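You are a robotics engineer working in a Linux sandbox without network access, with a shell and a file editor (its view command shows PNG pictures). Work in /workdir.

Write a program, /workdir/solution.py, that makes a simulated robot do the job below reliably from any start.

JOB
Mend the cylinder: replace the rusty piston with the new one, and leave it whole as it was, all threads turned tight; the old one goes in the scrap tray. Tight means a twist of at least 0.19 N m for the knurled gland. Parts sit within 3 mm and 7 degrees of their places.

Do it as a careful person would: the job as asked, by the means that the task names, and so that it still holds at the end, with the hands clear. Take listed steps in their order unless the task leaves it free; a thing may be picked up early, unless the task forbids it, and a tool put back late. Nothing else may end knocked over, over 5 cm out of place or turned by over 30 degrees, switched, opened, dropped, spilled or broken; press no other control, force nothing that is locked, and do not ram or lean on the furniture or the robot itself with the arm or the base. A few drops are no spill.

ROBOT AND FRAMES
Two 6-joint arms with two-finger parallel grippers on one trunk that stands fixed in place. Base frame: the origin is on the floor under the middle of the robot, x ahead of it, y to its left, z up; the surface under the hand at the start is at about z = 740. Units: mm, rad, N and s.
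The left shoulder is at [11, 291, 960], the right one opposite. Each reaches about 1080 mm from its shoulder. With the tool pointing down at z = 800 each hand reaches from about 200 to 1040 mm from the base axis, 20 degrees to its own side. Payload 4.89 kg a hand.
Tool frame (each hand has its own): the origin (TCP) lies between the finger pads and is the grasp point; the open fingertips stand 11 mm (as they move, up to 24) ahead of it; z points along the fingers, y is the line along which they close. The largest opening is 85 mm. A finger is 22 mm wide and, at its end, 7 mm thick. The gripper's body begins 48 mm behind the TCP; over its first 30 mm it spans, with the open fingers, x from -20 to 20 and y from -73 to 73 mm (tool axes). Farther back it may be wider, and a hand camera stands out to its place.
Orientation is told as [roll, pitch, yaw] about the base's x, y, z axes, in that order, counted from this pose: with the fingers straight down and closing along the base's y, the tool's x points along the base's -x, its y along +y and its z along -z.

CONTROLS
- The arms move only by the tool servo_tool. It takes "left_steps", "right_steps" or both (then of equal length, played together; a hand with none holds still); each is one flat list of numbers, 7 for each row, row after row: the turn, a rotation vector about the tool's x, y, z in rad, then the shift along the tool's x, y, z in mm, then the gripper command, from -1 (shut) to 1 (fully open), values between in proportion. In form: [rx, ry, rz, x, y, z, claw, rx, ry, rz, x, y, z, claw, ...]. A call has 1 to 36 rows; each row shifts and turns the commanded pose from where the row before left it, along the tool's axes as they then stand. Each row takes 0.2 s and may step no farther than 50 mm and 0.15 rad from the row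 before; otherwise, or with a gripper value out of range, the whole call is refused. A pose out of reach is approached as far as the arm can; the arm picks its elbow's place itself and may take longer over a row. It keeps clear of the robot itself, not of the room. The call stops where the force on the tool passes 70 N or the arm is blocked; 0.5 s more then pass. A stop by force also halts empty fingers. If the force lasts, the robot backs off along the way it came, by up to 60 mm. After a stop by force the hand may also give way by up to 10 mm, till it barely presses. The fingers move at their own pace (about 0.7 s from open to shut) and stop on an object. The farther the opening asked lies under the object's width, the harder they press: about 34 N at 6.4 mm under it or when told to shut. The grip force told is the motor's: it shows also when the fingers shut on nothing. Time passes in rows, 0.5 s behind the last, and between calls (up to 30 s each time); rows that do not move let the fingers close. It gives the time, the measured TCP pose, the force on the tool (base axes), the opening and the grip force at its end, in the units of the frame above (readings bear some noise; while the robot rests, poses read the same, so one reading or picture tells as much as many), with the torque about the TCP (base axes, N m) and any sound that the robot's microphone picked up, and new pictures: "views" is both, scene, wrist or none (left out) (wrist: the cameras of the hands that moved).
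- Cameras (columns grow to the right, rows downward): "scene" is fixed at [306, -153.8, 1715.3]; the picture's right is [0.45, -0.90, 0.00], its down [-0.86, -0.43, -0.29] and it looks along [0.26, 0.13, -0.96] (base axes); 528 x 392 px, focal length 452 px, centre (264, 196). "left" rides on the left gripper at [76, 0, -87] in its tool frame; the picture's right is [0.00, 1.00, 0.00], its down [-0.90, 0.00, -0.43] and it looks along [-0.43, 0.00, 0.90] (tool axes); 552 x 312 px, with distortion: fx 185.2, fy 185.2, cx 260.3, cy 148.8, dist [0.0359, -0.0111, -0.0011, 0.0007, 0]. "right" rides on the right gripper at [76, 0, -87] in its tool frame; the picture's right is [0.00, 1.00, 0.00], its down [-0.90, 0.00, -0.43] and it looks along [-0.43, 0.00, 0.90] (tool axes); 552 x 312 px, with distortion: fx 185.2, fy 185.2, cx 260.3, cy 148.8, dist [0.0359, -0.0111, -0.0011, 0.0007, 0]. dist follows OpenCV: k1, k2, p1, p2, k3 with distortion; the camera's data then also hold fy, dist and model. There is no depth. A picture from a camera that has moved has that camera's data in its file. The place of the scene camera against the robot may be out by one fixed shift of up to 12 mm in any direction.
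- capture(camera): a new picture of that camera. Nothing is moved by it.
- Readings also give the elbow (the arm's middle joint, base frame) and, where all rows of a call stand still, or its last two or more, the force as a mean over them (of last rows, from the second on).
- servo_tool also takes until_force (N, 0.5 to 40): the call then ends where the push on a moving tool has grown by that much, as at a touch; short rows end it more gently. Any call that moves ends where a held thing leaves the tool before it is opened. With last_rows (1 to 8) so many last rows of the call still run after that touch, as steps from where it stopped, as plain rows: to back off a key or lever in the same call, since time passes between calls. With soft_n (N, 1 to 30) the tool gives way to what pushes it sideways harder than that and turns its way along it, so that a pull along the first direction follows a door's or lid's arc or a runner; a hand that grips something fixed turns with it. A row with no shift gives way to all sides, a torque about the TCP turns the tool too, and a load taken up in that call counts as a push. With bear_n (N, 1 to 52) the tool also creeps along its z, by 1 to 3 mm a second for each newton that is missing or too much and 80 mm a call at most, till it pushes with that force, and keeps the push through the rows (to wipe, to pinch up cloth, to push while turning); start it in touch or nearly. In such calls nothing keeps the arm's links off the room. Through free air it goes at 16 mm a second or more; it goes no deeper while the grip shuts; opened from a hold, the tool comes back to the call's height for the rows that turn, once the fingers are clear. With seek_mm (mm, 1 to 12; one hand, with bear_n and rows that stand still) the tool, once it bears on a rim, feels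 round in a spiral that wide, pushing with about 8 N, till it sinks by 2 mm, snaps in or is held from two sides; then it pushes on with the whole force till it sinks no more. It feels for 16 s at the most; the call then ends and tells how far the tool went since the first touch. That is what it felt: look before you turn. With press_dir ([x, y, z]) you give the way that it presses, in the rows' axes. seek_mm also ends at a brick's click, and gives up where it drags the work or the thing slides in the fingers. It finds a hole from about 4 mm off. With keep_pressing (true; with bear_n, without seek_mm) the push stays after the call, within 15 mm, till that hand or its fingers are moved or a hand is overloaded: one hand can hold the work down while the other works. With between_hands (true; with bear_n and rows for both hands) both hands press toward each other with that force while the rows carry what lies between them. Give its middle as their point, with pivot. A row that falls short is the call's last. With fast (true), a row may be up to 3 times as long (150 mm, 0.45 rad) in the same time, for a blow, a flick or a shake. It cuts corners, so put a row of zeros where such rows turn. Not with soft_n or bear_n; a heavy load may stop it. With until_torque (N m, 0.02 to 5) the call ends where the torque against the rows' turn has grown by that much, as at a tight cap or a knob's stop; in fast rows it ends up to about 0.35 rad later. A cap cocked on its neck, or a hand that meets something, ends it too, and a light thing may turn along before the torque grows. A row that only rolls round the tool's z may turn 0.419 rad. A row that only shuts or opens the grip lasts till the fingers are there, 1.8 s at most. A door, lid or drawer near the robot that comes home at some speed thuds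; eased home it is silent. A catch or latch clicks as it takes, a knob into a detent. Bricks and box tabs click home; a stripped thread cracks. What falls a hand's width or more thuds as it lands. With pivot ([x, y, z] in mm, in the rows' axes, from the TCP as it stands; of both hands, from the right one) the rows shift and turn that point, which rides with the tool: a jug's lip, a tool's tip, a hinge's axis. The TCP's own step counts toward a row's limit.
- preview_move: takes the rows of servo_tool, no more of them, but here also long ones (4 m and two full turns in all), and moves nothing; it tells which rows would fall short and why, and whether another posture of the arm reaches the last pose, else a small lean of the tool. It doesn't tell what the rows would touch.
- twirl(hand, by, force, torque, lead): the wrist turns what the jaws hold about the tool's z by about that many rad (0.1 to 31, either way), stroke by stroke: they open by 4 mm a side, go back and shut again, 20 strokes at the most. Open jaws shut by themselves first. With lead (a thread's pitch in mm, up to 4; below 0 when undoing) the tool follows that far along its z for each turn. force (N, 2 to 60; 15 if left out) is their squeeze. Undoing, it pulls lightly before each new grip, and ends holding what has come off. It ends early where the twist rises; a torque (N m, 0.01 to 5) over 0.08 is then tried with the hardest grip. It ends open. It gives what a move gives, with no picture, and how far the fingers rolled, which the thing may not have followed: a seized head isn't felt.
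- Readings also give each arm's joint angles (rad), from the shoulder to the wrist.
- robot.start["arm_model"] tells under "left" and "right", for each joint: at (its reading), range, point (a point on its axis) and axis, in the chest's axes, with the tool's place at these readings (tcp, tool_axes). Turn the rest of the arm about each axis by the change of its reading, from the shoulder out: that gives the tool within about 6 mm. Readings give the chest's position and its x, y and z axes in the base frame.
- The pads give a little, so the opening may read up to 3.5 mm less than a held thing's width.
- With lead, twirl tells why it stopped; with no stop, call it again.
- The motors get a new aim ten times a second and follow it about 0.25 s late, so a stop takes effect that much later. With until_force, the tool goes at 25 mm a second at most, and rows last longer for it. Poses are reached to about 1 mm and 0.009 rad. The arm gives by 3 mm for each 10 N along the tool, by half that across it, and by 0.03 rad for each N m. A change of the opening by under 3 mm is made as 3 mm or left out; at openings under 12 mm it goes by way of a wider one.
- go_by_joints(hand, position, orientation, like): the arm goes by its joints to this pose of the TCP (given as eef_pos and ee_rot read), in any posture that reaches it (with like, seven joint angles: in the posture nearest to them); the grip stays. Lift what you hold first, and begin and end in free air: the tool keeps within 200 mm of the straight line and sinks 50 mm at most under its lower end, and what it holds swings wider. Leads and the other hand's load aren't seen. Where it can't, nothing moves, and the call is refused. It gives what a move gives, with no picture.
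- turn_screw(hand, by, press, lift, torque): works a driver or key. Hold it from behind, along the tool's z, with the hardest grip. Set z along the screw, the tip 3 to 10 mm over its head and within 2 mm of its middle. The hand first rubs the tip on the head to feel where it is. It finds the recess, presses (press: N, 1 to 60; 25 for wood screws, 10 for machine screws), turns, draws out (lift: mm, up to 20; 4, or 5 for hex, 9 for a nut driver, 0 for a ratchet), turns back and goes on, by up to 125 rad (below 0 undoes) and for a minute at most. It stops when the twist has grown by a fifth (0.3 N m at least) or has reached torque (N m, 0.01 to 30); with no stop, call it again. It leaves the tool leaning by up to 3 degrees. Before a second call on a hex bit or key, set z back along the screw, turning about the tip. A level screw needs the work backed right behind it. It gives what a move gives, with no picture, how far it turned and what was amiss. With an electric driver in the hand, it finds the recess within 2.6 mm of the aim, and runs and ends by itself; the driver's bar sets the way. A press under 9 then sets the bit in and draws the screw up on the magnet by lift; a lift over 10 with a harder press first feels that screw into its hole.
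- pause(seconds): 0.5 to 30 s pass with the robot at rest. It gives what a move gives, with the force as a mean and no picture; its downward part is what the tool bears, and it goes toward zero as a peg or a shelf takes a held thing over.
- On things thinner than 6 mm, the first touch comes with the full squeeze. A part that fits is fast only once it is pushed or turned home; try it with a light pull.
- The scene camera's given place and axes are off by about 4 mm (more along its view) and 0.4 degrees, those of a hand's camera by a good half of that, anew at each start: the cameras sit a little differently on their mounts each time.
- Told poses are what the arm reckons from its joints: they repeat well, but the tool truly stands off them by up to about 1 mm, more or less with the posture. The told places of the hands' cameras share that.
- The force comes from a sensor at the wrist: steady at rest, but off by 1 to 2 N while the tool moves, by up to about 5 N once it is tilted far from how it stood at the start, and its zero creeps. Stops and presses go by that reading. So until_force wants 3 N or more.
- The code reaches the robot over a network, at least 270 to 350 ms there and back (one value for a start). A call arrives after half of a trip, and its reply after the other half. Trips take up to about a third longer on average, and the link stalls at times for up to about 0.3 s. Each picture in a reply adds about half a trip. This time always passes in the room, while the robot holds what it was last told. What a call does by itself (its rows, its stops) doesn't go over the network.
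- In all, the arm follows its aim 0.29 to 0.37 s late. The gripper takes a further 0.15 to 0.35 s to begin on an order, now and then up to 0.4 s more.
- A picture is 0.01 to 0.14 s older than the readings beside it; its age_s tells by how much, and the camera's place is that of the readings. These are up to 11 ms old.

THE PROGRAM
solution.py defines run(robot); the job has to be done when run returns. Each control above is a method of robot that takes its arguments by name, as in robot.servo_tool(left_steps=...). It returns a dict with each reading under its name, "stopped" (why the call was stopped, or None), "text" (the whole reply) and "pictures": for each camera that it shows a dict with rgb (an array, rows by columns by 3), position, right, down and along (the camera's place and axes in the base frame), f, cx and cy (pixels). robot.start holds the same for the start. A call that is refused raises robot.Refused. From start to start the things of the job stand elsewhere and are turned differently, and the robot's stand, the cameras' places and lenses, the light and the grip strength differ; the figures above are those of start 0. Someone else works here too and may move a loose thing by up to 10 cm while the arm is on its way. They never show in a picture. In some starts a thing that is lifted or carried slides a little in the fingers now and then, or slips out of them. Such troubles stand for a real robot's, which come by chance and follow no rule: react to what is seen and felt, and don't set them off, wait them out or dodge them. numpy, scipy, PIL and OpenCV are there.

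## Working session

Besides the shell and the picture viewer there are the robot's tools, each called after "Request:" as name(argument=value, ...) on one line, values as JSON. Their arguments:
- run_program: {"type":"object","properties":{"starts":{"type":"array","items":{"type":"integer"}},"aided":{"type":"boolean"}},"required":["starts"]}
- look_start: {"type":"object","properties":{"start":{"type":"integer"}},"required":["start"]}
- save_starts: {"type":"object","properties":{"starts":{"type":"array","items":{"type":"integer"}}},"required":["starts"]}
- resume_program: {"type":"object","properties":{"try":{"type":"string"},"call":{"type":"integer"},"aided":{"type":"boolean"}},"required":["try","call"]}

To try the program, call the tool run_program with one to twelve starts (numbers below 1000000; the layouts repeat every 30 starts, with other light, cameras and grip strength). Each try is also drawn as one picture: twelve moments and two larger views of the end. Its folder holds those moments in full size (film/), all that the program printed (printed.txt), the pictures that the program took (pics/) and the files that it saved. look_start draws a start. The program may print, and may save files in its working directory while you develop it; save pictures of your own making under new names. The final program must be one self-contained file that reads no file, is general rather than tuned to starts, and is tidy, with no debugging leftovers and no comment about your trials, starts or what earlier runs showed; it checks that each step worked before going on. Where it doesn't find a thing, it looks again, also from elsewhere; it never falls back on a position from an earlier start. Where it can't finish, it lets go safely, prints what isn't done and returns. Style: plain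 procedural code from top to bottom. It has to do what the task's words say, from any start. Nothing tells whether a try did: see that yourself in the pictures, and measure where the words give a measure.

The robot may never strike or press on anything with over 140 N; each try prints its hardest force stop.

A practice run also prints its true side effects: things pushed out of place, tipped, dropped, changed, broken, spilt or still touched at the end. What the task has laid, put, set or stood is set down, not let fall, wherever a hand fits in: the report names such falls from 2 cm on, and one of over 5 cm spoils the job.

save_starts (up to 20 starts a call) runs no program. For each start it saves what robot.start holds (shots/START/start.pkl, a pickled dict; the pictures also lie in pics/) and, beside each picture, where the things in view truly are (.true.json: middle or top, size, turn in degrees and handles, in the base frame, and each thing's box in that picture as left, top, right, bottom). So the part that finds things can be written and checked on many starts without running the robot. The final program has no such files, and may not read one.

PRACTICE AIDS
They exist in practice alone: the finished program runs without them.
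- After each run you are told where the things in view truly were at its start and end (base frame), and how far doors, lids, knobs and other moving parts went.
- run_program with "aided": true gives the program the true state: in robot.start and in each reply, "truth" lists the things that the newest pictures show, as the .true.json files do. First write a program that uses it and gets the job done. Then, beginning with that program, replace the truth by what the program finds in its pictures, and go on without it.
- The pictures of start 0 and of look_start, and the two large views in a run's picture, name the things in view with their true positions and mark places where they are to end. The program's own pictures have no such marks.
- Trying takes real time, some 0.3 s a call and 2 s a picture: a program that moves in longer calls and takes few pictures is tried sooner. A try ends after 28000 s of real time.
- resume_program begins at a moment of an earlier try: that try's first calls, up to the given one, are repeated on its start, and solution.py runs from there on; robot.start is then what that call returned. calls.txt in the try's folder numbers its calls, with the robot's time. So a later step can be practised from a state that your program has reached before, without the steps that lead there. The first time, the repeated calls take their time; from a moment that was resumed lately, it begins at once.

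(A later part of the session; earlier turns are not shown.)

```bash
cd /workdir && sed -n 1,420p solution.py
```

```text
"""Mend the air cylinder: swap the rusty piston for the new one.

The right hand does the work and its camera does the looking. The guard and the gland come
off and are set aside, the pistons are swapped, the stop sleeve moves over to the new piston,
the gland and the guard go back on, and the rusty piston goes in the scrap tray.

A "place" is [x, y, z, yaw, tilt] of the middle of a thing's foot. Units: mm, rad, N, N m.
"""
from collections import namedtuple
from itertools import product

import cv2
import numpy as np
from scipy.ndimage import map_coordinates
from scipy.spatial.distance import cdist
from scipy.spatial.transform import Rotation as Rot

TABLE = 740.0
TRAVEL = 935.0                      # height at which an empty hand clears all the parts
SHOULDER = np.array([60.0, -420.0])
CAMERA = np.array([76.0, 0, -87])   # in tool axes
PARKED = np.array([450.0, 520, 1120])
LOOKOUTS = np.array([(470, -40, 1130), (520, -260, 1070), (480, 170, 1070),
                     (370, -80, 1070), (640, -40, 1080), (560, -540, 1070)])
GRID = np.mgrid[220:940:5, -800:500:5].astype(float)
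SPOTS = GRID.reshape(2, -1).T       # the table, as spots on which things are looked for and set down
ANYWHERE = np.ones(len(SPOTS), bool)
DOWN = np.diag([-1.0, 1.0, -1.0])
X, Y, YAW = np.eye(5)[[0, 1, 3]]    # unit changes of a place
LEAN = np.pi / 6                    # a hand that leans this much gets past a rod and reaches farther
CORE = 10.5                         # from a part's foot to the middle of its widest drum
GAP = 24.0                          # by how much the open fingers are wider than a part
THREAD = 18.7                       # turn of the gland from resting on the barrel to tight
TIGHT = 0.33                        # twist to end on: the 0.19 asked for, thread friction and a margin
SEEN = 0.3                          # least contrast that counts as seeing a thing
SCREWED = ("barrel", 76)            # how the gland sits when it is on its thread

hand = {}                           # the right hand: its readings, its aim and what it holds
where = {}                          # loose thing -> place
riding = {}                         # part -> (what it sits on, height above that one's foot)
paper = np.zeros(len(SPOTS))        # for each spot, how high a leaflet stands there
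bare = np.zeros(len(SPOTS), bool)   # for each spot, whether it was last seen as bare mat
alien = np.zeros(len(SPOTS), bool)  # for each spot, whether it is taken by something not of this job


class Stuck(Exception):
    """A step could not be done."""


class Dropped(Exception):
    """The held part has left the fingers."""


# ---------------------------------------------------------------- shapes

def prism(corners, bottom, top):
    """Edge samples of an upright prism: point, normals of the two faces that meet there, weight."""
    ahead = np.roll(corners, -1, axis=0)
    width = np.linalg.norm(ahead - corners, axis=1)
    ones = np.ones(len(corners))
    side = np.cross(np.c_[ahead - corners, 0 * ones], [0, 0, 1]) / width[:, None]
    behind = np.roll(side, 1, axis=0)
    bend = np.maximum(np.linalg.norm(np.cross(side, behind), axis=1), 0.1)
    edges = [np.c_[(corners + ahead) / 2, z * ones, side, np.outer(ones, [0, 0, up]), width]
             for z, up in ((bottom, -1), (top, 1))]
    levels = int(np.ceil((top - bottom) / 8))
    pitch = (top - bottom) / levels
    edges += [np.c_[corners, (bottom + pitch * (level + 0.5)) * ones, side, behind, pitch / bend]
              for level in range(levels)]
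    return np.vstack(edges)


def drum(radius, bottom, top):
    angles = np.arange(24) * np.pi / 12
    return prism(radius * np.c_[np.cos(angles), np.sin(angles)], bottom, top)


def block(length, width, height):
    corners = np.array([[-1, -1], [1, -1], [1, 1], [-1, 1], [-1, -1]]) * [length / 2, width / 2]
    sides = [np.linspace(a, b, 10, endpoint=False) for a, b in zip(corners, corners[1:])]
    return prism(np.vstack(sides), 0, height)


PLATE, TUBE, TRAY = block(84.5, 68.5, 10), drum(23, 10, 88), block(97, 168, 30)
CAP, KNURL, BOSS, RING = drum(9.4, 1.5, 22), drum(28, 1, 20), drum(12.8, 22, 30), drum(13.7, 1, 19.5)
HEAD, CROWN, ROD = drum(20, 1.5, 19.5), drum(18.8, 18.5, 19.5), drum(5.6, 40, 125.5)

SOLIDS = {"barrel": [PLATE, TUBE], "tray": [TRAY], "guard": [CAP], "gland": [KNURL, BOSS], "sleeve": [RING],
          "rusty piston": [HEAD, ROD], "new piston": [HEAD, ROD]}

# The ways a thing can rest on the table: its tilt, the height of its foot, and how it looks then.
# A look is a list of solids, each with its colour and its share of the score.
Rest = namedtuple("Rest", "tilt height look")
RESTS = {
    "barrel": [Rest(0, 0, [(PLATE, "dull", 1)])],
    "tray": [Rest(0, 0, [(TRAY, "red", 1)])],
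    "guard": [Rest(0, 0, [(CAP, "red", 1), (drum(6, 22, 23), "dark", -0.3)]),
              Rest(np.pi / 2, 9.5, [(CAP, "red", 1)]),
              Rest(np.pi, 23, [(CAP, "red", 0.8), (drum(6, 0, 1), "dark", 0.3)])],
    "gland": [Rest(0, 0, [(KNURL, "dull", 0.5), (BOSS, "yellow", 0.5)]),
              Rest(np.pi / 2, 28, [(KNURL, "dull", 0.7), (BOSS, "yellow", 0.3)]),
              Rest(np.pi, 31, [(KNURL, "dull", 0.7)])],
    "sleeve": [Rest(0, 0, [(RING, "yellow", 1)]), Rest(np.pi / 2, 14, [(RING, "yellow", 1)])],
    "rusty piston": [Rest(0, 0, [(HEAD, "dull", 0.5), (ROD, "rust", 0.5)]),
                     Rest(1.69, 21.8, [(HEAD, "dull", 0.5), (ROD, "rust", 0.5)])],
    "new piston": [Rest(0, 0, [(HEAD, "dull", 0.5), (CROWN, "white", 0.5)]),
                   Rest(1.69, 21.8, [(HEAD, "dull", 0.6), (ROD, "solid", 0.4)])],
}

# The cylinder with all its parts on.
WHOLE = Rest(0, 0, [(PLATE, "dull", 0.4), (drum(12.8, 98, 106), "yellow", 0.35), (drum(9.4, 131, 152), "red", 0.3)])

# What shows of a part that sits on or in the cylinder.
SIGNS = {
    "guard": [(CAP, "red", 1)],
    "gland": [(drum(12.8, 29, 30), "yellow", 1)],
    "sleeve": [(drum(13.7, 15, 19.5), "yellow", 2.5)],
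    "rusty piston": [(drum(5.6, 70, 125.5), "rust", 2)],
    "new piston": [(drum(5.6, 105, 125.5), "solid", 1.6)],
}

# width: across the grip; grip: height of the TCP above the part's foot; girth: of its widest drum;
# slide: how far it can slide down in the fingers and still be held;
# entry, seat: height of its foot above the table where it meets the cylinder and where it is let go.
PARTS = {
    "guard": dict(width=19, grip=27, girth=19, slide=20, entry=148, seat=130),
    "gland": dict(width=56, grip=28, girth=56, slide=25, entry=138, seat=80.5),
    "sleeve": dict(width=28, grip=30, girth=28, slide=18, entry=148, seat=81),
    "rusty piston": dict(width=12, grip=95, girth=39, slide=55, entry=88, seat=22),
    "new piston": dict(width=12, grip=95, girth=39, slide=55, entry=88, seat=22),
}


def turn_of(place):
    return Rot.from_euler("ZY", place[..., 3:]).as_matrix()


def place_of(name):
    if name not in riding:
        return where[name]
    carrier, height = riding[name]
    place = place_of(carrier)
    return place + np.r_[height * turn_of(place)[:, 2], 0, 0]


def core_of(place):
    """The middle of a part's widest drum."""
    return place[:3] + CORE * turn_of(place)[:, 2]


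def resting(spot, yaw=0.0, rest=Rest(0, 0, [])):
    """The place of a thing that rests on the table with its core over a spot."""
    back = CORE * np.sin(rest.tilt)
    return np.array([spot[0] - back * np.cos(yaw), spot[1] - back * np.sin(yaw), TABLE + rest.height, yaw, rest.tilt])


def base_of(name):
    """The loose thing that a part sits on, or else the part itself."""
    return base_of(riding[name][0]) if name in riding else name


def known(*but):
    """The things whose places are known, without the named ones and what sits on them."""
    return [name for name in [*where, *riding] if name not in but and base_of(name) in set(where) - set(but)]


def solids(names):
    """Points on each solid of these things."""
    return [edges[:, :3] @ turn_of(place_of(name)).T + place_of(name)[:3] for name in names for edges in SOLIDS[name]]


def obstacles(*but):
    """Points on the leaflets and on the known things, without the named ones."""
    return np.vstack(solids(known(*but)) + [np.c_[SPOTS, TABLE + paper][paper > 0][::5], np.zeros(3)])


def distances(spot):
    return np.linalg.norm(SPOTS - spot[:2], axis=1)


# ---------------------------------------------------------------- seeing

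def ramp(value, low, high):
    return np.clip((value - low) / (high - low), 0, 1)


def colours(rgb):
    """Soft colour masks. They are taken against the green mat, which cancels cast and exposure."""
    image = rgb.astype(np.float32) + 3
    r, g, b = image.transpose(2, 0, 1)
    greenness = np.where(g > 50, g * g / (r * b), 0)
    mat = np.median(image[greenness >= np.percentile(greenness, 65)], axis=0)
    r, g, b = (image / mat).transpose(2, 0, 1)
    warm, cool, light = (r - g) / (r + g), (b - g) / (b + g), (r + g + b) / 3
    solid = np.maximum(ramp(np.hypot(warm, cool), 0.025, 0.085), ramp(light, 0.45, 0.25))
    masks = {
        "solid": solid,
        "dull": solid * ramp(warm, 0.45, 0.33),
        "white": solid * ramp(light, 1.1, 1.7),
        "dark": ramp(r, 1.3, 0.8),
        "red": ramp(warm, 0.25, 0.48) * ramp(cool, -0.35, -0.2),
        "yellow": ramp(cool, -0.15, -0.4) * ramp(warm, 0.5, 0.4),
        "rust": ramp(warm, 0.08, 0.25) * ramp(warm, 0.55, 0.45) * ramp(cool, 0.0, -0.1),
    }
    return {name: cv2.GaussianBlur(mask, (0, 0), 1.1) for name, mask in masks.items()}


def snap(robot):
    """A view: a picture from the right hand, with its camera's data and its colour masks."""
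    picture = robot.capture(camera="right")["pictures"]["right"]
    return {**picture, **colours(picture["rgb"])}


def pixels(view, points):
    """Rows and columns at which points show in a picture."""
    x, y, z = ((points - view["position"]) @ np.c_[view["right"], view["down"], view["along"]]).T
    x, y = x / np.maximum(z, 1), y / np.maximum(z, 1)
    k1, k2, p1, p2, k3 = view["dist"]
    rr = np.minimum(x * x + y * y, 4)
    scale = 1 + rr * (k1 + rr * (k2 + rr * k3))
    u = view["cx"] + view["f"] * (x * scale + 2 * p1 * x * y + p2 * (rr + 2 * x * x))
    v = view["cy"] + view["fy"] * (y * scale + 2 * p2 * x * y + p1 * (rr + 2 * y * y))
    return np.array([v, u]) - 0.5


def shade(view, mask, points):
    """What a mask of the picture shows at these points; nan outside the picture."""
    return map_coordinates(mask, pixels(view, points), order=1, cval=np.nan)


def blank(view, mask, names):
    """Wipe these things from a mask of the picture."""
    for points in solids(names):
        cv2.fillConvexPoly(mask, cv2.convexHull(pixels(view, points)[::-1].T.astype(np.int32)), 0)
    return mask


def at_height(height):
    return np.c_[SPOTS, np.full(len(SPOTS), height)]


def depth_in(region):
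    """For each spot, how far it lies inside a region of spots."""
    return 5 * cv2.distanceTransform(region.reshape(GRID.shape[1:]).astype(np.uint8), cv2.DIST_L2, 5).ravel()


def map_leaflets(picture):
    """Note where big white sheets stand; they lean back from their feet."""
    white = (colours(picture["rgb"])["white"] > 0.5).astype(np.uint8)
    white = cv2.morphologyEx(white, cv2.MORPH_OPEN, np.ones((2, 2)))
    sheets = np.zeros(white.shape, np.float32)
    for outline in cv2.findContours(white, cv2.RETR_EXTERNAL, cv2.CHAIN_APPROX_SIMPLE)[0]:
        if cv2.contourArea(outline) > 3000:
            cv2.fillConvexPoly(sheets, cv2.convexHull(outline), 1)
    hidden = shade(picture, sheets, at_height(TABLE)) > 0.5
    paper[:] = np.minimum(4 * depth_in(hidden | (paper > 0)), 270)


def map_aliens(pictures):
    """Note the spots that are covered in all of these pictures, other than by the things of the job."""
    covers = [shade(picture, blank(picture, colours(picture["rgb"])["solid"], known()), at_height(TABLE))
              for picture in pictures]
    near = cdist(SPOTS, np.vstack(solids(known()))[::4, :2]).min(axis=1) < 30
    alien[:] = depth_in(~(np.fmin.reduce(covers) > 0.6) | near) < 12


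def contrast(view, look, places, band=0.0):
    """For each place, how much more of its colours lies just inside the look's outlines than outside."""
    turns = turn_of(places)
    eyes = np.einsum("nji,nj->ni", turns, view["position"] - places[:, :3])
    total = 0
    for edges, colour, share in look:
        points, first, second, length = edges[:, :3], edges[:, 3:6], edges[:, 6:9], edges[:, 9]
        a = (points * first).sum(1) - eyes @ first.T
        b = (points * second).sum(1) - eyes @ second.T
        n, i = np.nonzero(a * b < 0)        # outline: one face looks toward the eye, the other away
        distance = np.linalg.norm(points[i] - eyes[n], axis=1)
        out = np.abs(b[n, i, None]) * first[i] + np.abs(a[n, i, None]) * second[i]
        size = np.linalg.norm(out, axis=1)
        out *= (np.maximum(band, 1.4 * distance / view["f"]) / size)[:, None]
        out = np.einsum("nij,nj->ni", turns[n], out)
        at = np.einsum("nij,nj->ni", turns[n], points[i]) + places[n, :3]
        step = np.nan_to_num(shade(view, view[colour], at - out) - shade(view, view[colour], at + out))
        weight = length[i] * size / distance
        total += share * np.bincount(n, weight * step, len(places)) / np.bincount(n, weight, len(places))
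    return total


def fit(view, look, place, spans):
    """The best place within about these spans of a guess, and its contrast."""
    grid = np.stack(np.meshgrid(*[np.linspace(-1, 1, 5)] * len(spans)), -1).reshape(-1, len(spans)) @ spans
    for scale in 0.55 ** np.arange(7):
        places = place + scale * grid
        scores = contrast(view, look, places, 3 * scale)
        place = places[scores.argmax()]
    return place, scores.max()


def search(view, name, rest, wanted):
    """The best place for a thing in one of its rests among the wanted spots, and its contrast."""
    alike = {"guard": ["tray"], "sleeve": ["gland"], "tray": []}.get(name, ["barrel", *PARTS])
    mask = blank(view, cv2.dilate(view[rest.look[0][1]], np.ones((5, 5))), set(known(name)) & set(alike))
    level = core_of(resting(np.zeros(2), 0, rest))[2]
    spots = SPOTS[wanted & ~alien & (shade(view, mask, at_height(level)) > 0.4)]
    if not len(spots):
        return np.zeros(5), 0.0
    if name not in PARTS:
        yaws = np.arange(14) * np.pi / 14
    elif 0 < rest.tilt < np.pi:
        yaws = np.arange(0, 2 * np.pi, 0.08 if "piston" in name else 0.3)
    else:
        yaws = [0]
    spans = [7 * X, 7 * Y] + [0.12 * YAW] * (len(yaws) > 1)
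    places = np.array([resting(spot, yaw, rest) for spot in spots for yaw in yaws])
    scores = np.concatenate([contrast(view, rest.look, chunk, 4)
                             for chunk in np.array_split(places, 1 + len(places) // 2000)])
    found = []
    while len(found) < 4 and scores.max() > -1:
        best = places[scores.argmax()]
        found.append(fit(view, rest.look, best, spans))
        scores[np.linalg.norm(places[:, :2] - best[:2], axis=1) < 20] = -1
    return max(found, key=lambda item: item[1])


# ---------------------------------------------------------------- moving

def attitude(yaw, lean=0.0):
    """Tool axes; a positive lean tips the fingers forward and brings the camera down."""
    return Rot.from_euler("ZY", [yaw, -lean]).as_matrix() @ DOWN


def yaw_range(spot):
    """The least and the greatest yaw that the hand can take over a spot."""
    x, y = spot[:2] - SHOULDER
    return np.arctan2(y, x) - np.arcsin(min(133 / np.hypot(x, y), 1)) + np.array([-2.8, 2.8])


def note(reply):
    """Take in a reply. The aim, from which rows count, is kept within the arm's play of the reading."""
    point = np.array(reply["right_eef_pos"], float)
    axes = Rot.from_euler("xyz", reply["right_ee_rot"]).as_matrix() @ DOWN
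    stray = Rot.from_matrix(hand.get("aim_axes", axes) @ axes.T).as_rotvec()
    aim_axes = Rot.from_rotvec(np.clip(stray, -0.006, 0.006)).as_matrix() @ axes
    middle = reply["right_joint angles"][0]         # yaw at the middle of the wrist's travel
    yaw = np.arctan2(-aim_axes[0, 1], aim_axes[1, 1])
    hand.update(point=point, axes=axes, aim_axes=aim_axes, middle=middle,
                aim=point + np.clip(hand.get("aim", point) - point, -0.7, 0.7),
                yaw=middle + (yaw - middle + np.pi) % (2 * np.pi) - np.pi, lean=np.arcsin(-axes[2, 0]),
                push=reply["right_wrist_force"][2], twist=reply["right_torque"][2],
                opening=reply["right_opening"])


def play(robot, rows, **options):
    """Run rows of [turn, shift]; gives why they were stopped, or None."""
    for first in range(0, len(rows), 36):
        batch = np.array(rows[first:first + 36], float)
        steps = np.c_[batch, np.full(len(batch), hand["jaws"] / 42.5 - 1)]
        reply = robot.servo_tool(right_steps=steps.ravel().tolist(), views="none", **options)
        for row in batch:
            hand["aim"] = hand["aim"] + hand["aim_axes"] @ row[3:]
            hand["aim_axes"] = hand["aim_axes"] @ Rot.from_rotvec(row[:3]).as_matrix()
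        note(reply)
        if hand["held"] and hand["opening"] < min(hand["width"] - 6, 20):
            raise Dropped
        if "left the tool" in (reply["stopped"] or ""):     # the fingers may yet catch it by a narrower part
            return play(robot, [np.zeros(6)] * 2)
        if reply["stopped"]:
            return reply["stopped"]
    return None


def move(robot, point, yaw=None, lean=None, step=30.0, **options):
    """Go in a straight line; tells whether the touch that options ask for ended it."""
    if yaw is None:
        yaw, lean = hand["yaw"], hand["wanted_lean"]
    goal = np.r_[point, yaw, lean]
    hand["wanted_lean"] = lean
    for _ in range(3):
        start = np.r_[hand["aim"], hand["yaw"], hand["lean"]]
        count = max(np.linalg.norm((goal - start)[:3]) / step, np.abs(goal - start)[3:].sum() / 0.13, 1)
        at, axes, rows = hand["aim"], hand["aim_axes"], []
        for pose in np.linspace(start, goal, int(np.ceil(count)) + 1)[1:]:
            turned = attitude(*pose[3:])
            rows.append(np.r_[Rot.from_matrix(axes.T @ turned).as_rotvec(), axes.T @ (pose[:3] - at)])
            at, axes = pose[:3], turned
        stopped = play(robot, rows, **options)
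        if stopped and not options:
            raise Stuck(f"the arm was stopped ({stopped})")
        if stopped or np.linalg.norm(hand["point"] - point) < 2:
            return bool(stopped)
    if np.linalg.norm(hand["point"] - point) > 6:
        raise Stuck("a place is out of the arm's reach")
    return False


def shift_up(robot, by, **options):
    return move(robot, hand["aim"] + [0, 0, by], **options)


def reach(robot, point):
    """Come down to a point, or to just above what is in the way."""
    if move(robot, point, until_force=6):
        shift_up(robot, 4)


def roll(robot, by, **options):
    """Turn the upright hand about its axis, anticlockwise as seen from above."""
    count = max(int(np.ceil(abs(by) / 0.3)), 1)
    return play(robot, [np.zeros(6)] * (3 if options else 0) + [[0, 0, -by / count, 0, 0, 0]] * count, **options)


def jaws(robot, opening):
    hand["jaws"] = opening
    play(robot, [np.zeros(6)])


def let_go(robot):
    """Open the fingers and rise clear of the parts."""
    hand.update(held=None, hold=np.zeros(3))
    jaws(robot, hand["width"] + GAP)
```

```bash
cd /workdir && sed -n 420,984p solution.py
```

```text
    jaws(robot, hand["width"] + GAP)
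    shift_up(robot, max(TRAVEL - hand["aim"][2], 0), step=15)


def hover(robot, spot, yaw, lean=0.0, least=TRAVEL):
    """Rise above all that is in the way and bring the hand, or the foot of what it holds, over a spot."""
    things = obstacles(hand["held"])
    in_way = cdist(things[:, :2], np.linspace(hand["aim"][:2], spot, 40)).min(axis=1) < 50
    hang = hand["point"][2] - foot()[2] + (PARTS[hand["held"]]["slide"] if hand["held"] else 25)
    height = max(TRAVEL, things[in_way, 2].max(initial=TABLE) + hang + 6)
    if hand["aim"][2] < height - 2:
        shift_up(robot, height - hand["aim"][2], step=15)
    move(robot, np.r_[spot - (attitude(yaw, lean) @ hand["hold"])[:2], max(height, least)], yaw, lean)


def foot():
    """Where the foot of the held part is."""
    return hand["point"] + hand["axes"] @ hand["hold"]


def lower(robot, height, force=5.0):
    """Lower the held part's foot to a height, the last stretch slowly; tells whether it touched."""
    drop = foot()[2] - height
    if drop > 30 and shift_up(robot, 26 - drop, until_force=force):
        return True
    return shift_up(robot, height - foot()[2], step=2, until_force=force)


def clasp(robot, point, yaw, lean, width):
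    """Come down with open fingers and shut them; tells whether they hold something this wide."""
    hand.update(width=width, jaws=width + GAP)
    hover(robot, point[:2], yaw, lean)
    reach(robot, point)
    if hand["point"][2] < point[2] + 14:
        jaws(robot, 0)
        if abs(hand["opening"] - width) < 4:
            return True
    let_go(robot)
    return False


def clearance(things, point, axes, width):
    """The room between some points and the hand, which is open round something this wide."""
    finger = (width + GAP) / 2
    balls = np.array([[x, side * y, z, radius] for side in (-1, 1) for x, y, z, radius in (
        (0, finger + 2, 10, 12), (0, finger + 12, -20, 16), (0, 52, -60, 22), (0, 15, -65, 22),
        (76, 20, -95, 26), (0, 0, -120, 45), (0, 0, -180, 50), (0, 20, -240, 55), (100, 30, -240, 60))])
    return (cdist(point + balls[:, :3] @ axes.T, things) - balls[:, 3:]).min()


def roomy_yaw(point, hold, lean, width, *ignored):
    """The yaw nearest to straight ahead at which the hand, holding something at a point, has room."""
    things = obstacles(*ignored)

    def merit(yaw):
        axes = attitude(yaw, lean)
        return min(clearance(things, point - axes @ hold, axes, width), 15) - abs(yaw)

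    return max(np.clip(np.arange(-1.5, 2.3, 0.25), *yaw_range(point)), key=merit)


# ---------------------------------------------------------------- finding things

def look_from(robot, point):
    """A view of the table from high up."""
    hand["jaws"] = 85
    hover(robot, point[:2], 0.0, least=point[2])
    return snap(robot)


def look_round(robot, rests, wanted, first=0):
    """Search the wanted spots for things in the rests given for each, from one lookout after another."""
    best = dict.fromkeys(rests, SEEN)
    for point in np.roll(LOOKOUTS, -first, axis=0):
        view = look_from(robot, point)
        for name in rests:
            for rest in rests[name]:
                place, score = search(view, name, rest, wanted & (paper == 0))
                if score > best[name]:
                    best[name], where[name] = score, place
        if min(best.values()) > 0.45:
            return
    for name in rests:
        if best[name] == SEEN:
            raise Stuck(f"the {name} is nowhere to be seen")


def look_twice(robot, name):
    """Two clear views of a thing from opposite sides; the errors of the camera cancel in their mean."""
    core, things = core_of(where[name]), obstacles(name)
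    spot = SHOULDER + (core[:2] - SHOULDER) * min(1, 850 / np.linalg.norm(core[:2] - SHOULDER))

    def clear_sight(yaw):
        eyes = [np.r_[spot, TRAVEL] + attitude(turn) @ CAMERA for turn in (yaw, yaw + np.pi)]
        return min(cdist(np.linspace([core, core], eyes, 12)[2:].reshape(-1, 3), things).min(), 25)

    hand["jaws"] = 70
    hover(robot, spot, max(np.clip([-np.pi / 2, -1.0, -2.1, -0.5], *yaw_range(spot) - [0, np.pi]), key=clear_sight))
    first = snap(robot)
    roll(robot, np.pi)
    return first, snap(robot)


def agreed_place(views, name, wanted):
    """The place at which two views both show a thing, or None; and the better one's contrast."""
    fits = [[search(view, name, rest, wanted) for view in views] + [rest] for rest in RESTS[name]]
    (one, first), (two, second), rest = max(fits, key=lambda fit: fit[0][1] + fit[1][1])
    if first + second < 2 * SEEN or np.linalg.norm(core_of(one) - core_of(two)) > 22:
        return None, max(first, second)
    return resting((core_of(one) + core_of(two)) / 2, (one if first > second else two)[3], rest), max(first, second)


def locate(robot, name):
    """Measure where and how a loose thing rests: in its last place, near that, or elsewhere. Gives two views of it."""
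    wanted = distances(where[name]) < (np.inf if name in PARTS else 150) if name in where else ANYWHERE
    rounds = 0
    for _ in range(7):
        if name not in where:
            look_round(robot, {name: RESTS[name]}, wanted, rounds)
            rounds += 1
        guess = core_of(where[name])
        views = look_twice(robot, name)
        place, score = agreed_place(views, name, distances(guess) < 30)
        if place is None:
            wanted = wanted & (distances(guess) > (30 if score < 0.4 else 10))
            place, _ = agreed_place(views, name, wanted & (paper == 0) & (distances(guess) < 130))
        if place is None:
            del where[name]
            continue
        where[name] = place
        if np.linalg.norm((core_of(place) - guess)[:2]) < 12:
            return views
    raise Stuck(f"the {name} can't be made out")


def find(robot, name):
    """Measure where a part is now: still on what it is thought to sit on, or else on the table."""
    if name in riding:
        base = base_of(name)
        views = locate(robot, base)
        scores = [fit(view, SIGNS[name], place_of(name), [2 * X, 2 * Y])[1] for view in views]
        if where[base][4] or np.mean(scores) > SEEN:
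            return
        del riding[name]
    locate(robot, name)


def is_below(robot, name):
    """Whether a thing that the hand has come to is still in its place."""
    place, score = search(snap(robot), name, RESTS[name][0], distances(where[name]) < 20)
    return score > SEEN / 2 and np.linalg.norm((place - where[name])[:2]) < 15


def room_on_table(robot):
    """For each spot, how far the mat is clear round it."""
    if not hand["held"]:
        view = look_from(robot, LOOKOUTS[0])
        bare[:] = shade(view, view["solid"], at_height(TABLE)) < 0.6
        edge = SPOTS[bare, 0].min()
        bare[:] &= ~alien & ((SPOTS > [edge + 50, -480]) & (SPOTS < [900, 440])).all(axis=1)
    return depth_in(bare & (cdist(SPOTS, obstacles(hand["held"])[::4, :2]).min(axis=1) > 5))


def free_spot(robot):
    """A clear spot near the cylinder."""
    room = room_on_table(robot) * (distances(SHOULDER) < 780)
    return SPOTS[np.argmax(np.minimum(room, 80) - 0.08 * distances(where.get("barrel", hand["aim"])))]


def free_stretch(robot, name):
    """A clear spot, and a heading in which the hand has room to swing low over it."""
    room = room_on_table(robot)
    things = obstacles(name)[::3]
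    handy = room * (abs(distances(SHOULDER) - 550) < 100)
    choices = []
    for index in np.flatnonzero(handy > min(0.6 * handy.max(), 45))[::7]:
        spot = SPOTS[index]
        for heading in np.arctan2(*(spot - SHOULDER)[::-1]) + np.linspace(-1.1, 1.1, 7):
            ahead = np.array([np.cos(heading), np.sin(heading)])
            strip = min(room[distances(spot + far * ahead).argmin()] for far in (-60, 60, 110))
            gap = min(clearance(things, np.r_[spot, TABLE + 30], attitude(heading, lean), PARTS[name]["girth"])
                      for lean in (-1.0, 0.7))
            merit = min(room[index], 70) + min(strip, 50) + 2 * min(gap, 30)
            if np.linalg.norm(spot + 210 * ahead - SHOULDER) < 800 and ahead[1] > -0.3:
                choices.append((merit - 0.02 * np.linalg.norm(spot - where[name][:2]), *spot, heading))
    if not choices:
        raise Stuck(f"there is no room to stand the {name} up")
    _, *spot, heading = max(choices)
    return np.array(spot), heading


# ---------------------------------------------------------------- standing up what has toppled

def wrap(angle):
    return (angle + np.pi) % (2 * np.pi) - np.pi


def pinch_of(width):
    """Where, in tool axes, the very tips of the fingers hold something this wide."""
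    return np.array([-2.5, 0, 21 - 13 * (width / 85) ** 2])


def grips_on(name):
    """The ways to get hold of a toppled part: point, yaws and width."""
    place, girth = where[name], PARTS[name]["girth"]
    across = place[3] + np.array([0, np.pi])
    grips = [(core_of(place), across if place[4] < np.pi else np.arange(0, 6, 0.5), girth)]
    if "piston" in name:
        grips += [(place[:3] + far * turn_of(place)[:, 2], across, 12) for far in (60, 85, 110)]
    elif place[4] < np.pi:
        grips += [(core_of(place) + [0, 0, 1.5 * max(girth / 2 - 14, 0)], across + np.pi / 2, 2 * CORE)]
    return grips


def lay_out(robot, name, spot, heading, misses):
    """Carry a toppled part to a spot and lay it with its top toward a heading; tells whether it was gripped."""
    place, things = where[name], obstacles(name)
    turn = wrap(heading - place[3]) if place[4] < np.pi else 0.0
    choices = []
    for rank, (middle, yaws, width) in enumerate(grips_on(name)):
        for yaw, lean in product(wrap(yaws), (0, -0.35, 0.35, -0.7, 0.7)):
            axes, pinch = attitude(yaw, lean), pinch_of(width)[2]
            point = middle - axes[:, 2] * (pinch - 0.2 * width)
            point[2] = max(point[2], TABLE + 1 + (pinch + 3.6) * np.cos(lean) + 11 * abs(np.sin(lean)))
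            merit = min(clearance(things, point, axes, width), 12) - 6 * abs(lean) - 2 * rank - abs(yaw + turn / 2)
            wrist = (point - 242 * axes[:, 2])[:2]
            if yaw == np.clip(yaw, *yaw_range(wrist)) and 330 < np.linalg.norm(wrist - SHOULDER) < 900:
                choices.append((merit, point, yaw, lean, width))
    if len(choices) <= 2 * misses:
        raise Stuck(f"the {name} lies out of reach")
    _, point, yaw, lean, width = sorted(choices, key=lambda choice: -choice[0])[2 * misses]
    if not clasp(robot, point, yaw, lean, width):
        return False
    hand.update(held=name, hold=hand["axes"].T @ (np.r_[core_of(place)[:2], TABLE] - hand["point"]))
    last = np.clip(yaw + turn, *yaw_range(spot))
    set_down(robot, spot, last, lean)
    where[name] = resting(where[name], place[3] + last - yaw, Rest(place[4], place[2] - TABLE, []))
    return True


def tip_up(robot, name, heading):
    """Give a toppled part a quarter turn toward upright, by swinging the hand about its fingertips."""
    place, girth = where[name], PARTS[name]["girth"]
    core, pinch = core_of(place), pinch_of(girth)
    rest = [rest for rest in RESTS[name] if rest.tilt < place[4]][-1]
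    first, last = np.array([-0.6, 0.4]) * (place[4] - rest.tilt)
    if clasp(robot, core - attitude(heading, first) @ pinch, heading, first, girth):
        hand.update(held=name, hold=pinch)
        shift_up(robot, 25, step=10)
        move(robot, core + [0, 0, 35] - attitude(heading, last) @ pinch, heading, last)
        where[name] = resting(core, heading, rest)
        lower(robot, core_of(where[name])[2] - 8, 4)
        let_go(robot)


def stand_up(robot, name):
    """Bring a toppled part to a clear stretch of the table and tip it upright there."""
    spot, heading = free_stretch(robot, name)
    misses = 0
    for _ in range(8):
        place = where[name]
        askew = wrap(place[3] - heading) if place[4] < np.pi else 0.0
        if "piston" not in name:
            askew = wrap(2 * askew) / 2
        if abs(askew) > 0.4 or np.linalg.norm(core_of(place)[:2] - spot) > 30:
            misses = 0 if lay_out(robot, name, spot, heading, misses) else misses + 1
        else:
            tip_up(robot, name, heading + askew)
        locate(robot, name)
        if not where[name][4]:
            return
    raise Stuck(f"the {name} can't be stood up")


# ---------------------------------------------------------------- handling parts

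def grasp(robot, name, lean=0.0):
    """Shut the fingers on a part where it stands or sits."""
    part = PARTS[name]
    hold = attitude(0, lean).T @ [10 * np.sin(lean), 0, -part["grip"]]
    for _ in range(4):
        find(robot, name)
        base = base_of(name)
        if where[base][4]:
            stand_up(robot, base)
            continue
        point = place_of(name)[:3]
        yaw = roomy_yaw(point, hold, lean, part["width"], base)
        if clasp(robot, point - attitude(yaw, lean) @ hold, yaw, lean, part["width"]):
            return
    raise Stuck(f"the {name} can't be gripped")


def take(robot, name, lean=0.0):
    """Grip a part in order to carry it."""
    grasp(robot, name, lean)
    where[name] = place_of(name)
    riding.pop(name, None)
    hand.update(held=name, hold=hand["axes"].T @ (where[name][:3] - hand["point"]) * [1, 0, 1])


def set_down(robot, spot, yaw=None, lean=0.0):
    """Stand the held part on a spot or, if something is in the way there, on a free one."""
    name = hand["held"]
    for _ in range(3):
        if yaw is None:
            yaw = roomy_yaw(np.r_[spot, TABLE], hand["hold"], lean, hand["width"], name)
        hover(robot, spot, yaw, lean)
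        if lower(robot, TABLE - 15) and foot()[2] < TABLE + PARTS[name]["slide"] + 8:
            where[name] = resting(spot)
            let_go(robot)
            return
        bare[distances(spot) < 40] = False
        spot, yaw = free_spot(robot), None
    raise Stuck(f"the {name} can't be set down")


def set_aside(robot, name):
    spot = free_spot(robot)
    take(robot, name)
    set_down(robot, spot)


def seat_of(name):
    """What a part is put on, and how high above that one's foot."""
    return ("new piston", 20) if name == "sleeve" else ("barrel", PARTS[name]["seat"])


def insert(robot, lean):
    """Lower the held part into or onto the cylinder, feeling round for the way; tells whether it is home."""
    name = hand["held"]
    part = PARTS[name]
    axis = where["barrel"][:2]
    yaw = roomy_yaw(np.r_[axis, TABLE + part["seat"]], hand["hold"], lean, part["width"], name, "barrel")
    hover(robot, axis, yaw, lean)
    if not is_below(robot, "barrel"):
        return False
    along, across = attitude(yaw)[:2, 0], attitude(yaw)[:2, 1]
    above = hand["aim"].copy()
    for a, b in ((0, 0), (2, 0), (-2, 0), (0, 2), (0, -2), (4, 0), (-4, 0)):
        move(robot, np.r_[above[:2] + a * along + b * across, hand["aim"][2]], yaw, lean)
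        sinks = name == "sleeve"        # the fingers can't follow it into the bore; it slides down the rod
        touched = lower(robot, TABLE + part["entry"] - 8, 7) or lower(robot, TABLE + part["seat"] - 10 * (not sinks))
        if foot()[2] < TABLE + part["entry"] - 8:
            return touched or sinks
        shift_up(robot, 24)
    return False


def install(robot, name, lean=0.0):
    """Put a part in or on the cylinder, and see that it is there."""
    if name == "sleeve" and riding.get(name) == seat_of(name):
        find(robot, name)
        if name in riding:
            return
    locate(robot, "barrel")
    take(robot, name, lean)
    if not insert(robot, lean):
        raise Stuck(f"the {name} doesn't go home")
    del where[name]
    riding[name] = seat_of(name)
    let_go(robot)
    find(robot, name)
    if name not in riding:
        raise Stuck(f"the {name} didn't stay on the cylinder")


def scrap(robot, name):
    """Stand a part in the middle of the tray, and see that it is there."""
    locate(robot, "tray")
    tray = where["tray"]
    take(robot, name, LEAN)
    heading = np.arctan2(*(tray[:2] - SHOULDER)[::-1])
    hover(robot, tray[:2], heading, LEAN)
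    if not is_below(robot, "tray"):
        raise Stuck("the tray has been moved")
    set_down(robot, tray[:2], heading, LEAN)
    find(robot, name)
    if (abs((core_of(where[name]) - tray[:3]) @ turn_of(tray))[:2] > [35, 70]).any():
        raise Stuck(f"the {name} isn't in the tray")


# ---------------------------------------------------------------- the thread

def regrip(robot, yaw, height):
    """Let go of the gland, wind the wrist to a yaw and grip again; gives the twist read while free."""
    ease_off(robot)
    if hand["opening"] < 64:
        jaws(robot, 70)
    move(robot, np.r_[where["barrel"][:2], TABLE + height + PARTS["gland"]["grip"]], step=5)
    roll(robot, yaw - hand["yaw"])
    zero = hand["twist"]
    jaws(robot, 0)
    if abs(hand["opening"] - PARTS["gland"]["width"]) > 4:
        raise Stuck("the gland isn't between the fingers")
    return zero


def ease_off(robot):
    """Take the push off what the hand bears on."""
    if hand["push"] > 3:
        play(robot, [[0, 0, 0, 0, 0, -0.45 * hand["push"]]])


def unscrew(robot):
    """Undo the gland. The barrel stands free, so the hand presses it on the table while it turns."""
    grasp(robot, "gland")
    zero = hand["twist"]
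    for _ in range(4):
        roll(robot, 0.4, bear_n=20)
        if abs(hand["twist"] - zero) < 0.17:
            break
    else:
        raise Stuck("the gland doesn't come loose")
    for stroke in range(7):
        regrip(robot, hand["middle"] - 2.6, 76.5 + min(1.2 * stroke, 4))
        roll(robot, 5.2, bear_n=5)
        if stroke >= 3:
            regrip(robot, 0.0, PARTS["gland"]["seat"])
            fast = shift_up(robot, 8, step=2, until_force=7)
            shift_up(robot, -12, step=2, until_force=5 + 6 * fast)
            if not fast:
                riding["gland"] = seat_of("gland")
                let_go(robot)
                return
    raise Stuck("the gland doesn't come off its thread")


def screw_tight(robot):
    """Run the gland down in long strokes, then tighten it in small steps."""
    grasp(robot, "gland")
    riding["gland"] = SCREWED
    turned = 0.0
    for stroke in range(4):
        regrip(robot, hand["middle"] + 2.4, PARTS["gland"]["seat"] - 1.1 * stroke)
        start = hand["yaw"]
        stopped = roll(robot, -(THREAD - 0.7) / 4, bear_n=6, until_torque=0.13)
        turned += start - hand["yaw"]
        if stopped:
            break
    for stroke in range(8):
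        zero = regrip(robot, hand["middle"] + 2.4, 79)
        twists = [0, 0]
        while hand["yaw"] > hand["middle"] - 2.4 and hand["point"][2] > TABLE + 101.5:     # palm off the rod
            step = 0.07 if twists[-1] > 0.1 else 0.14
            play(robot, [[0, 0, step, 0, 0, 0], np.zeros(6), np.zeros(6)], bear_n=13)
            turned += step
            twists.append(hand["twist"] - zero)
            barrel_follows = twists[-3] > max(0.28, twists[-1] - 0.02)
            if twists[-1] > TIGHT or barrel_follows:
                ease_off(robot)
                let_go(robot)
                if turned < THREAD - 4:
                    raise Stuck("the gland went tight before it was home")
                print(f"The gland is tightened with {max(twists):.2f} N m.")
                return
    raise Stuck("the gland doesn't get tight")


def refit_gland(robot):
    """Put the gland on and tighten it; if it has gone on wrong, it comes off again first."""
    if riding.get("gland") == SCREWED:
        unscrew(robot)
    install(robot, "gland")
    screw_tight(robot)


# ---------------------------------------------------------------- the job

def survey(robot):
    """Move the left arm out of the way and find the things of the job."""
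    pictures = [robot.start["pictures"][camera] for camera in ("left", "right")]
    for picture in pictures:
        map_leaflets(picture)
    reply = robot.pause(seconds=0.5)
    axes = Rot.from_euler("xyz", reply["left_ee_rot"]).as_matrix() @ DOWN
    row = np.r_[0, 0, 0, axes.T @ (PARKED - reply["left_eef_pos"]) / 16, 1]
    note(robot.servo_tool(left_steps=np.tile(row, 16).tolist(), views="none"))
    look_round(robot, {"barrel": [WHOLE], "new piston": RESTS["new piston"][:1], "tray": RESTS["tray"]},
               SPOTS[:, 1] > -480)
    map_aliens(pictures + [look_from(robot, point) for point in LOOKOUTS[[0, -1]]])


def straighten(robot, name):
    """Close the fingers loosely over the cylinder, both ways, so that a part stuck askew up there slides home."""
    axis = where["barrel"][:2]
    hand["jaws"] = 85
    shift_up(robot, max(TABLE + 250 - hand["aim"][2], 0))
    hover(robot, axis, 0.0, least=TABLE + 250)
    reach(robot, np.r_[axis, TABLE + 168])
    for turn in (0.0, np.pi / 2, -np.pi / 2):
        roll(robot, turn)
        jaws(robot, PARTS[name]["width"] + 5)
        jaws(robot, 85)


def after_drop(robot):
    """A part that falls near a seat of its own may be on it; else it has to be searched for."""
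    name, spot = hand["held"], foot()[:2]
    print(f"The {name} slipped out of the fingers.")
    del where[name]
    seats = [seat_of(name)] + [("rusty piston", 20)] * (name == "sleeve")
    if name == "rusty piston" and "new piston" in riding:
        seats = []
    gaps = {np.linalg.norm(place_of(seat[0])[:2] - spot): seat for seat in seats if seat[0] in known()}
    if min(gaps, default=np.inf) < 80:
        riding[name] = gaps[min(gaps)]
    let_go(robot)
    if base_of(name) == "barrel":
        straighten(robot, name)


def clear_hand(robot):
    """Set down what the hand holds, and lift it clear."""
    if hand["held"]:
        set_down(robot, free_spot(robot))
    elif hand["jaws"] == 0:
        ease_off(robot)
        let_go(robot)


def persist(robot, step, *arguments):
    """Try a step until it works; tells whether it did."""
    troubles = 0
    for _ in range(9):
        try:
            try:
                clear_hand(robot)
                step(robot, *arguments)
                return True
            except Dropped:
                after_drop(robot)
        except (Stuck, robot.Refused) as trouble:
            print(f"Trouble: {trouble}.")
            troubles += 1
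            if troubles == 4:
                break
    return False


STEPS = [
    ("find the cylinder, the new piston and the tray", survey),
    ("take the guard off", set_aside, "guard"),
    ("unscrew the gland", unscrew),
    ("take the gland off", set_aside, "gland"),
    ("draw the rusty piston", set_aside, "rusty piston"),
    ("put the new piston in", install, "new piston"),
    ("move the stop sleeve over", install, "sleeve", LEAN),
    ("screw the gland on tight", refit_gland),
    ("put the guard on", install, "guard"),
    ("put the rusty piston in the tray", scrap, "rusty piston"),
    ("lift the hand clear", look_from, LOOKOUTS[0]),
]


def run(robot):
    hand.update(held=None, hold=np.zeros(3), jaws=85, wanted_lean=0.0)
    riding.update({"guard": seat_of("guard"), "gland": SCREWED,
                   "rusty piston": seat_of("rusty piston"), "sleeve": ("rusty piston", 20)})
    for index, (_, *step) in enumerate(STEPS):
        if not persist(robot, *step):
            persist(robot, look_from, LOOKOUTS[0])
            print("Not done:", "; ".join(text for text, *_ in STEPS[index:-1]) or STEPS[-1][0])
            return
    print("The cylinder is mended and the rusty piston is in the scrap tray.")
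```

```bash
cd /workdir && cp solution.py dev/sol_final2.py && python -m pyflakes solution.py 2>&1 | head; python -c "import ast;ast.parse(open('solution.py').read());print('ok')"
```

```text
python3.13: No module named pyflakes
ok
```

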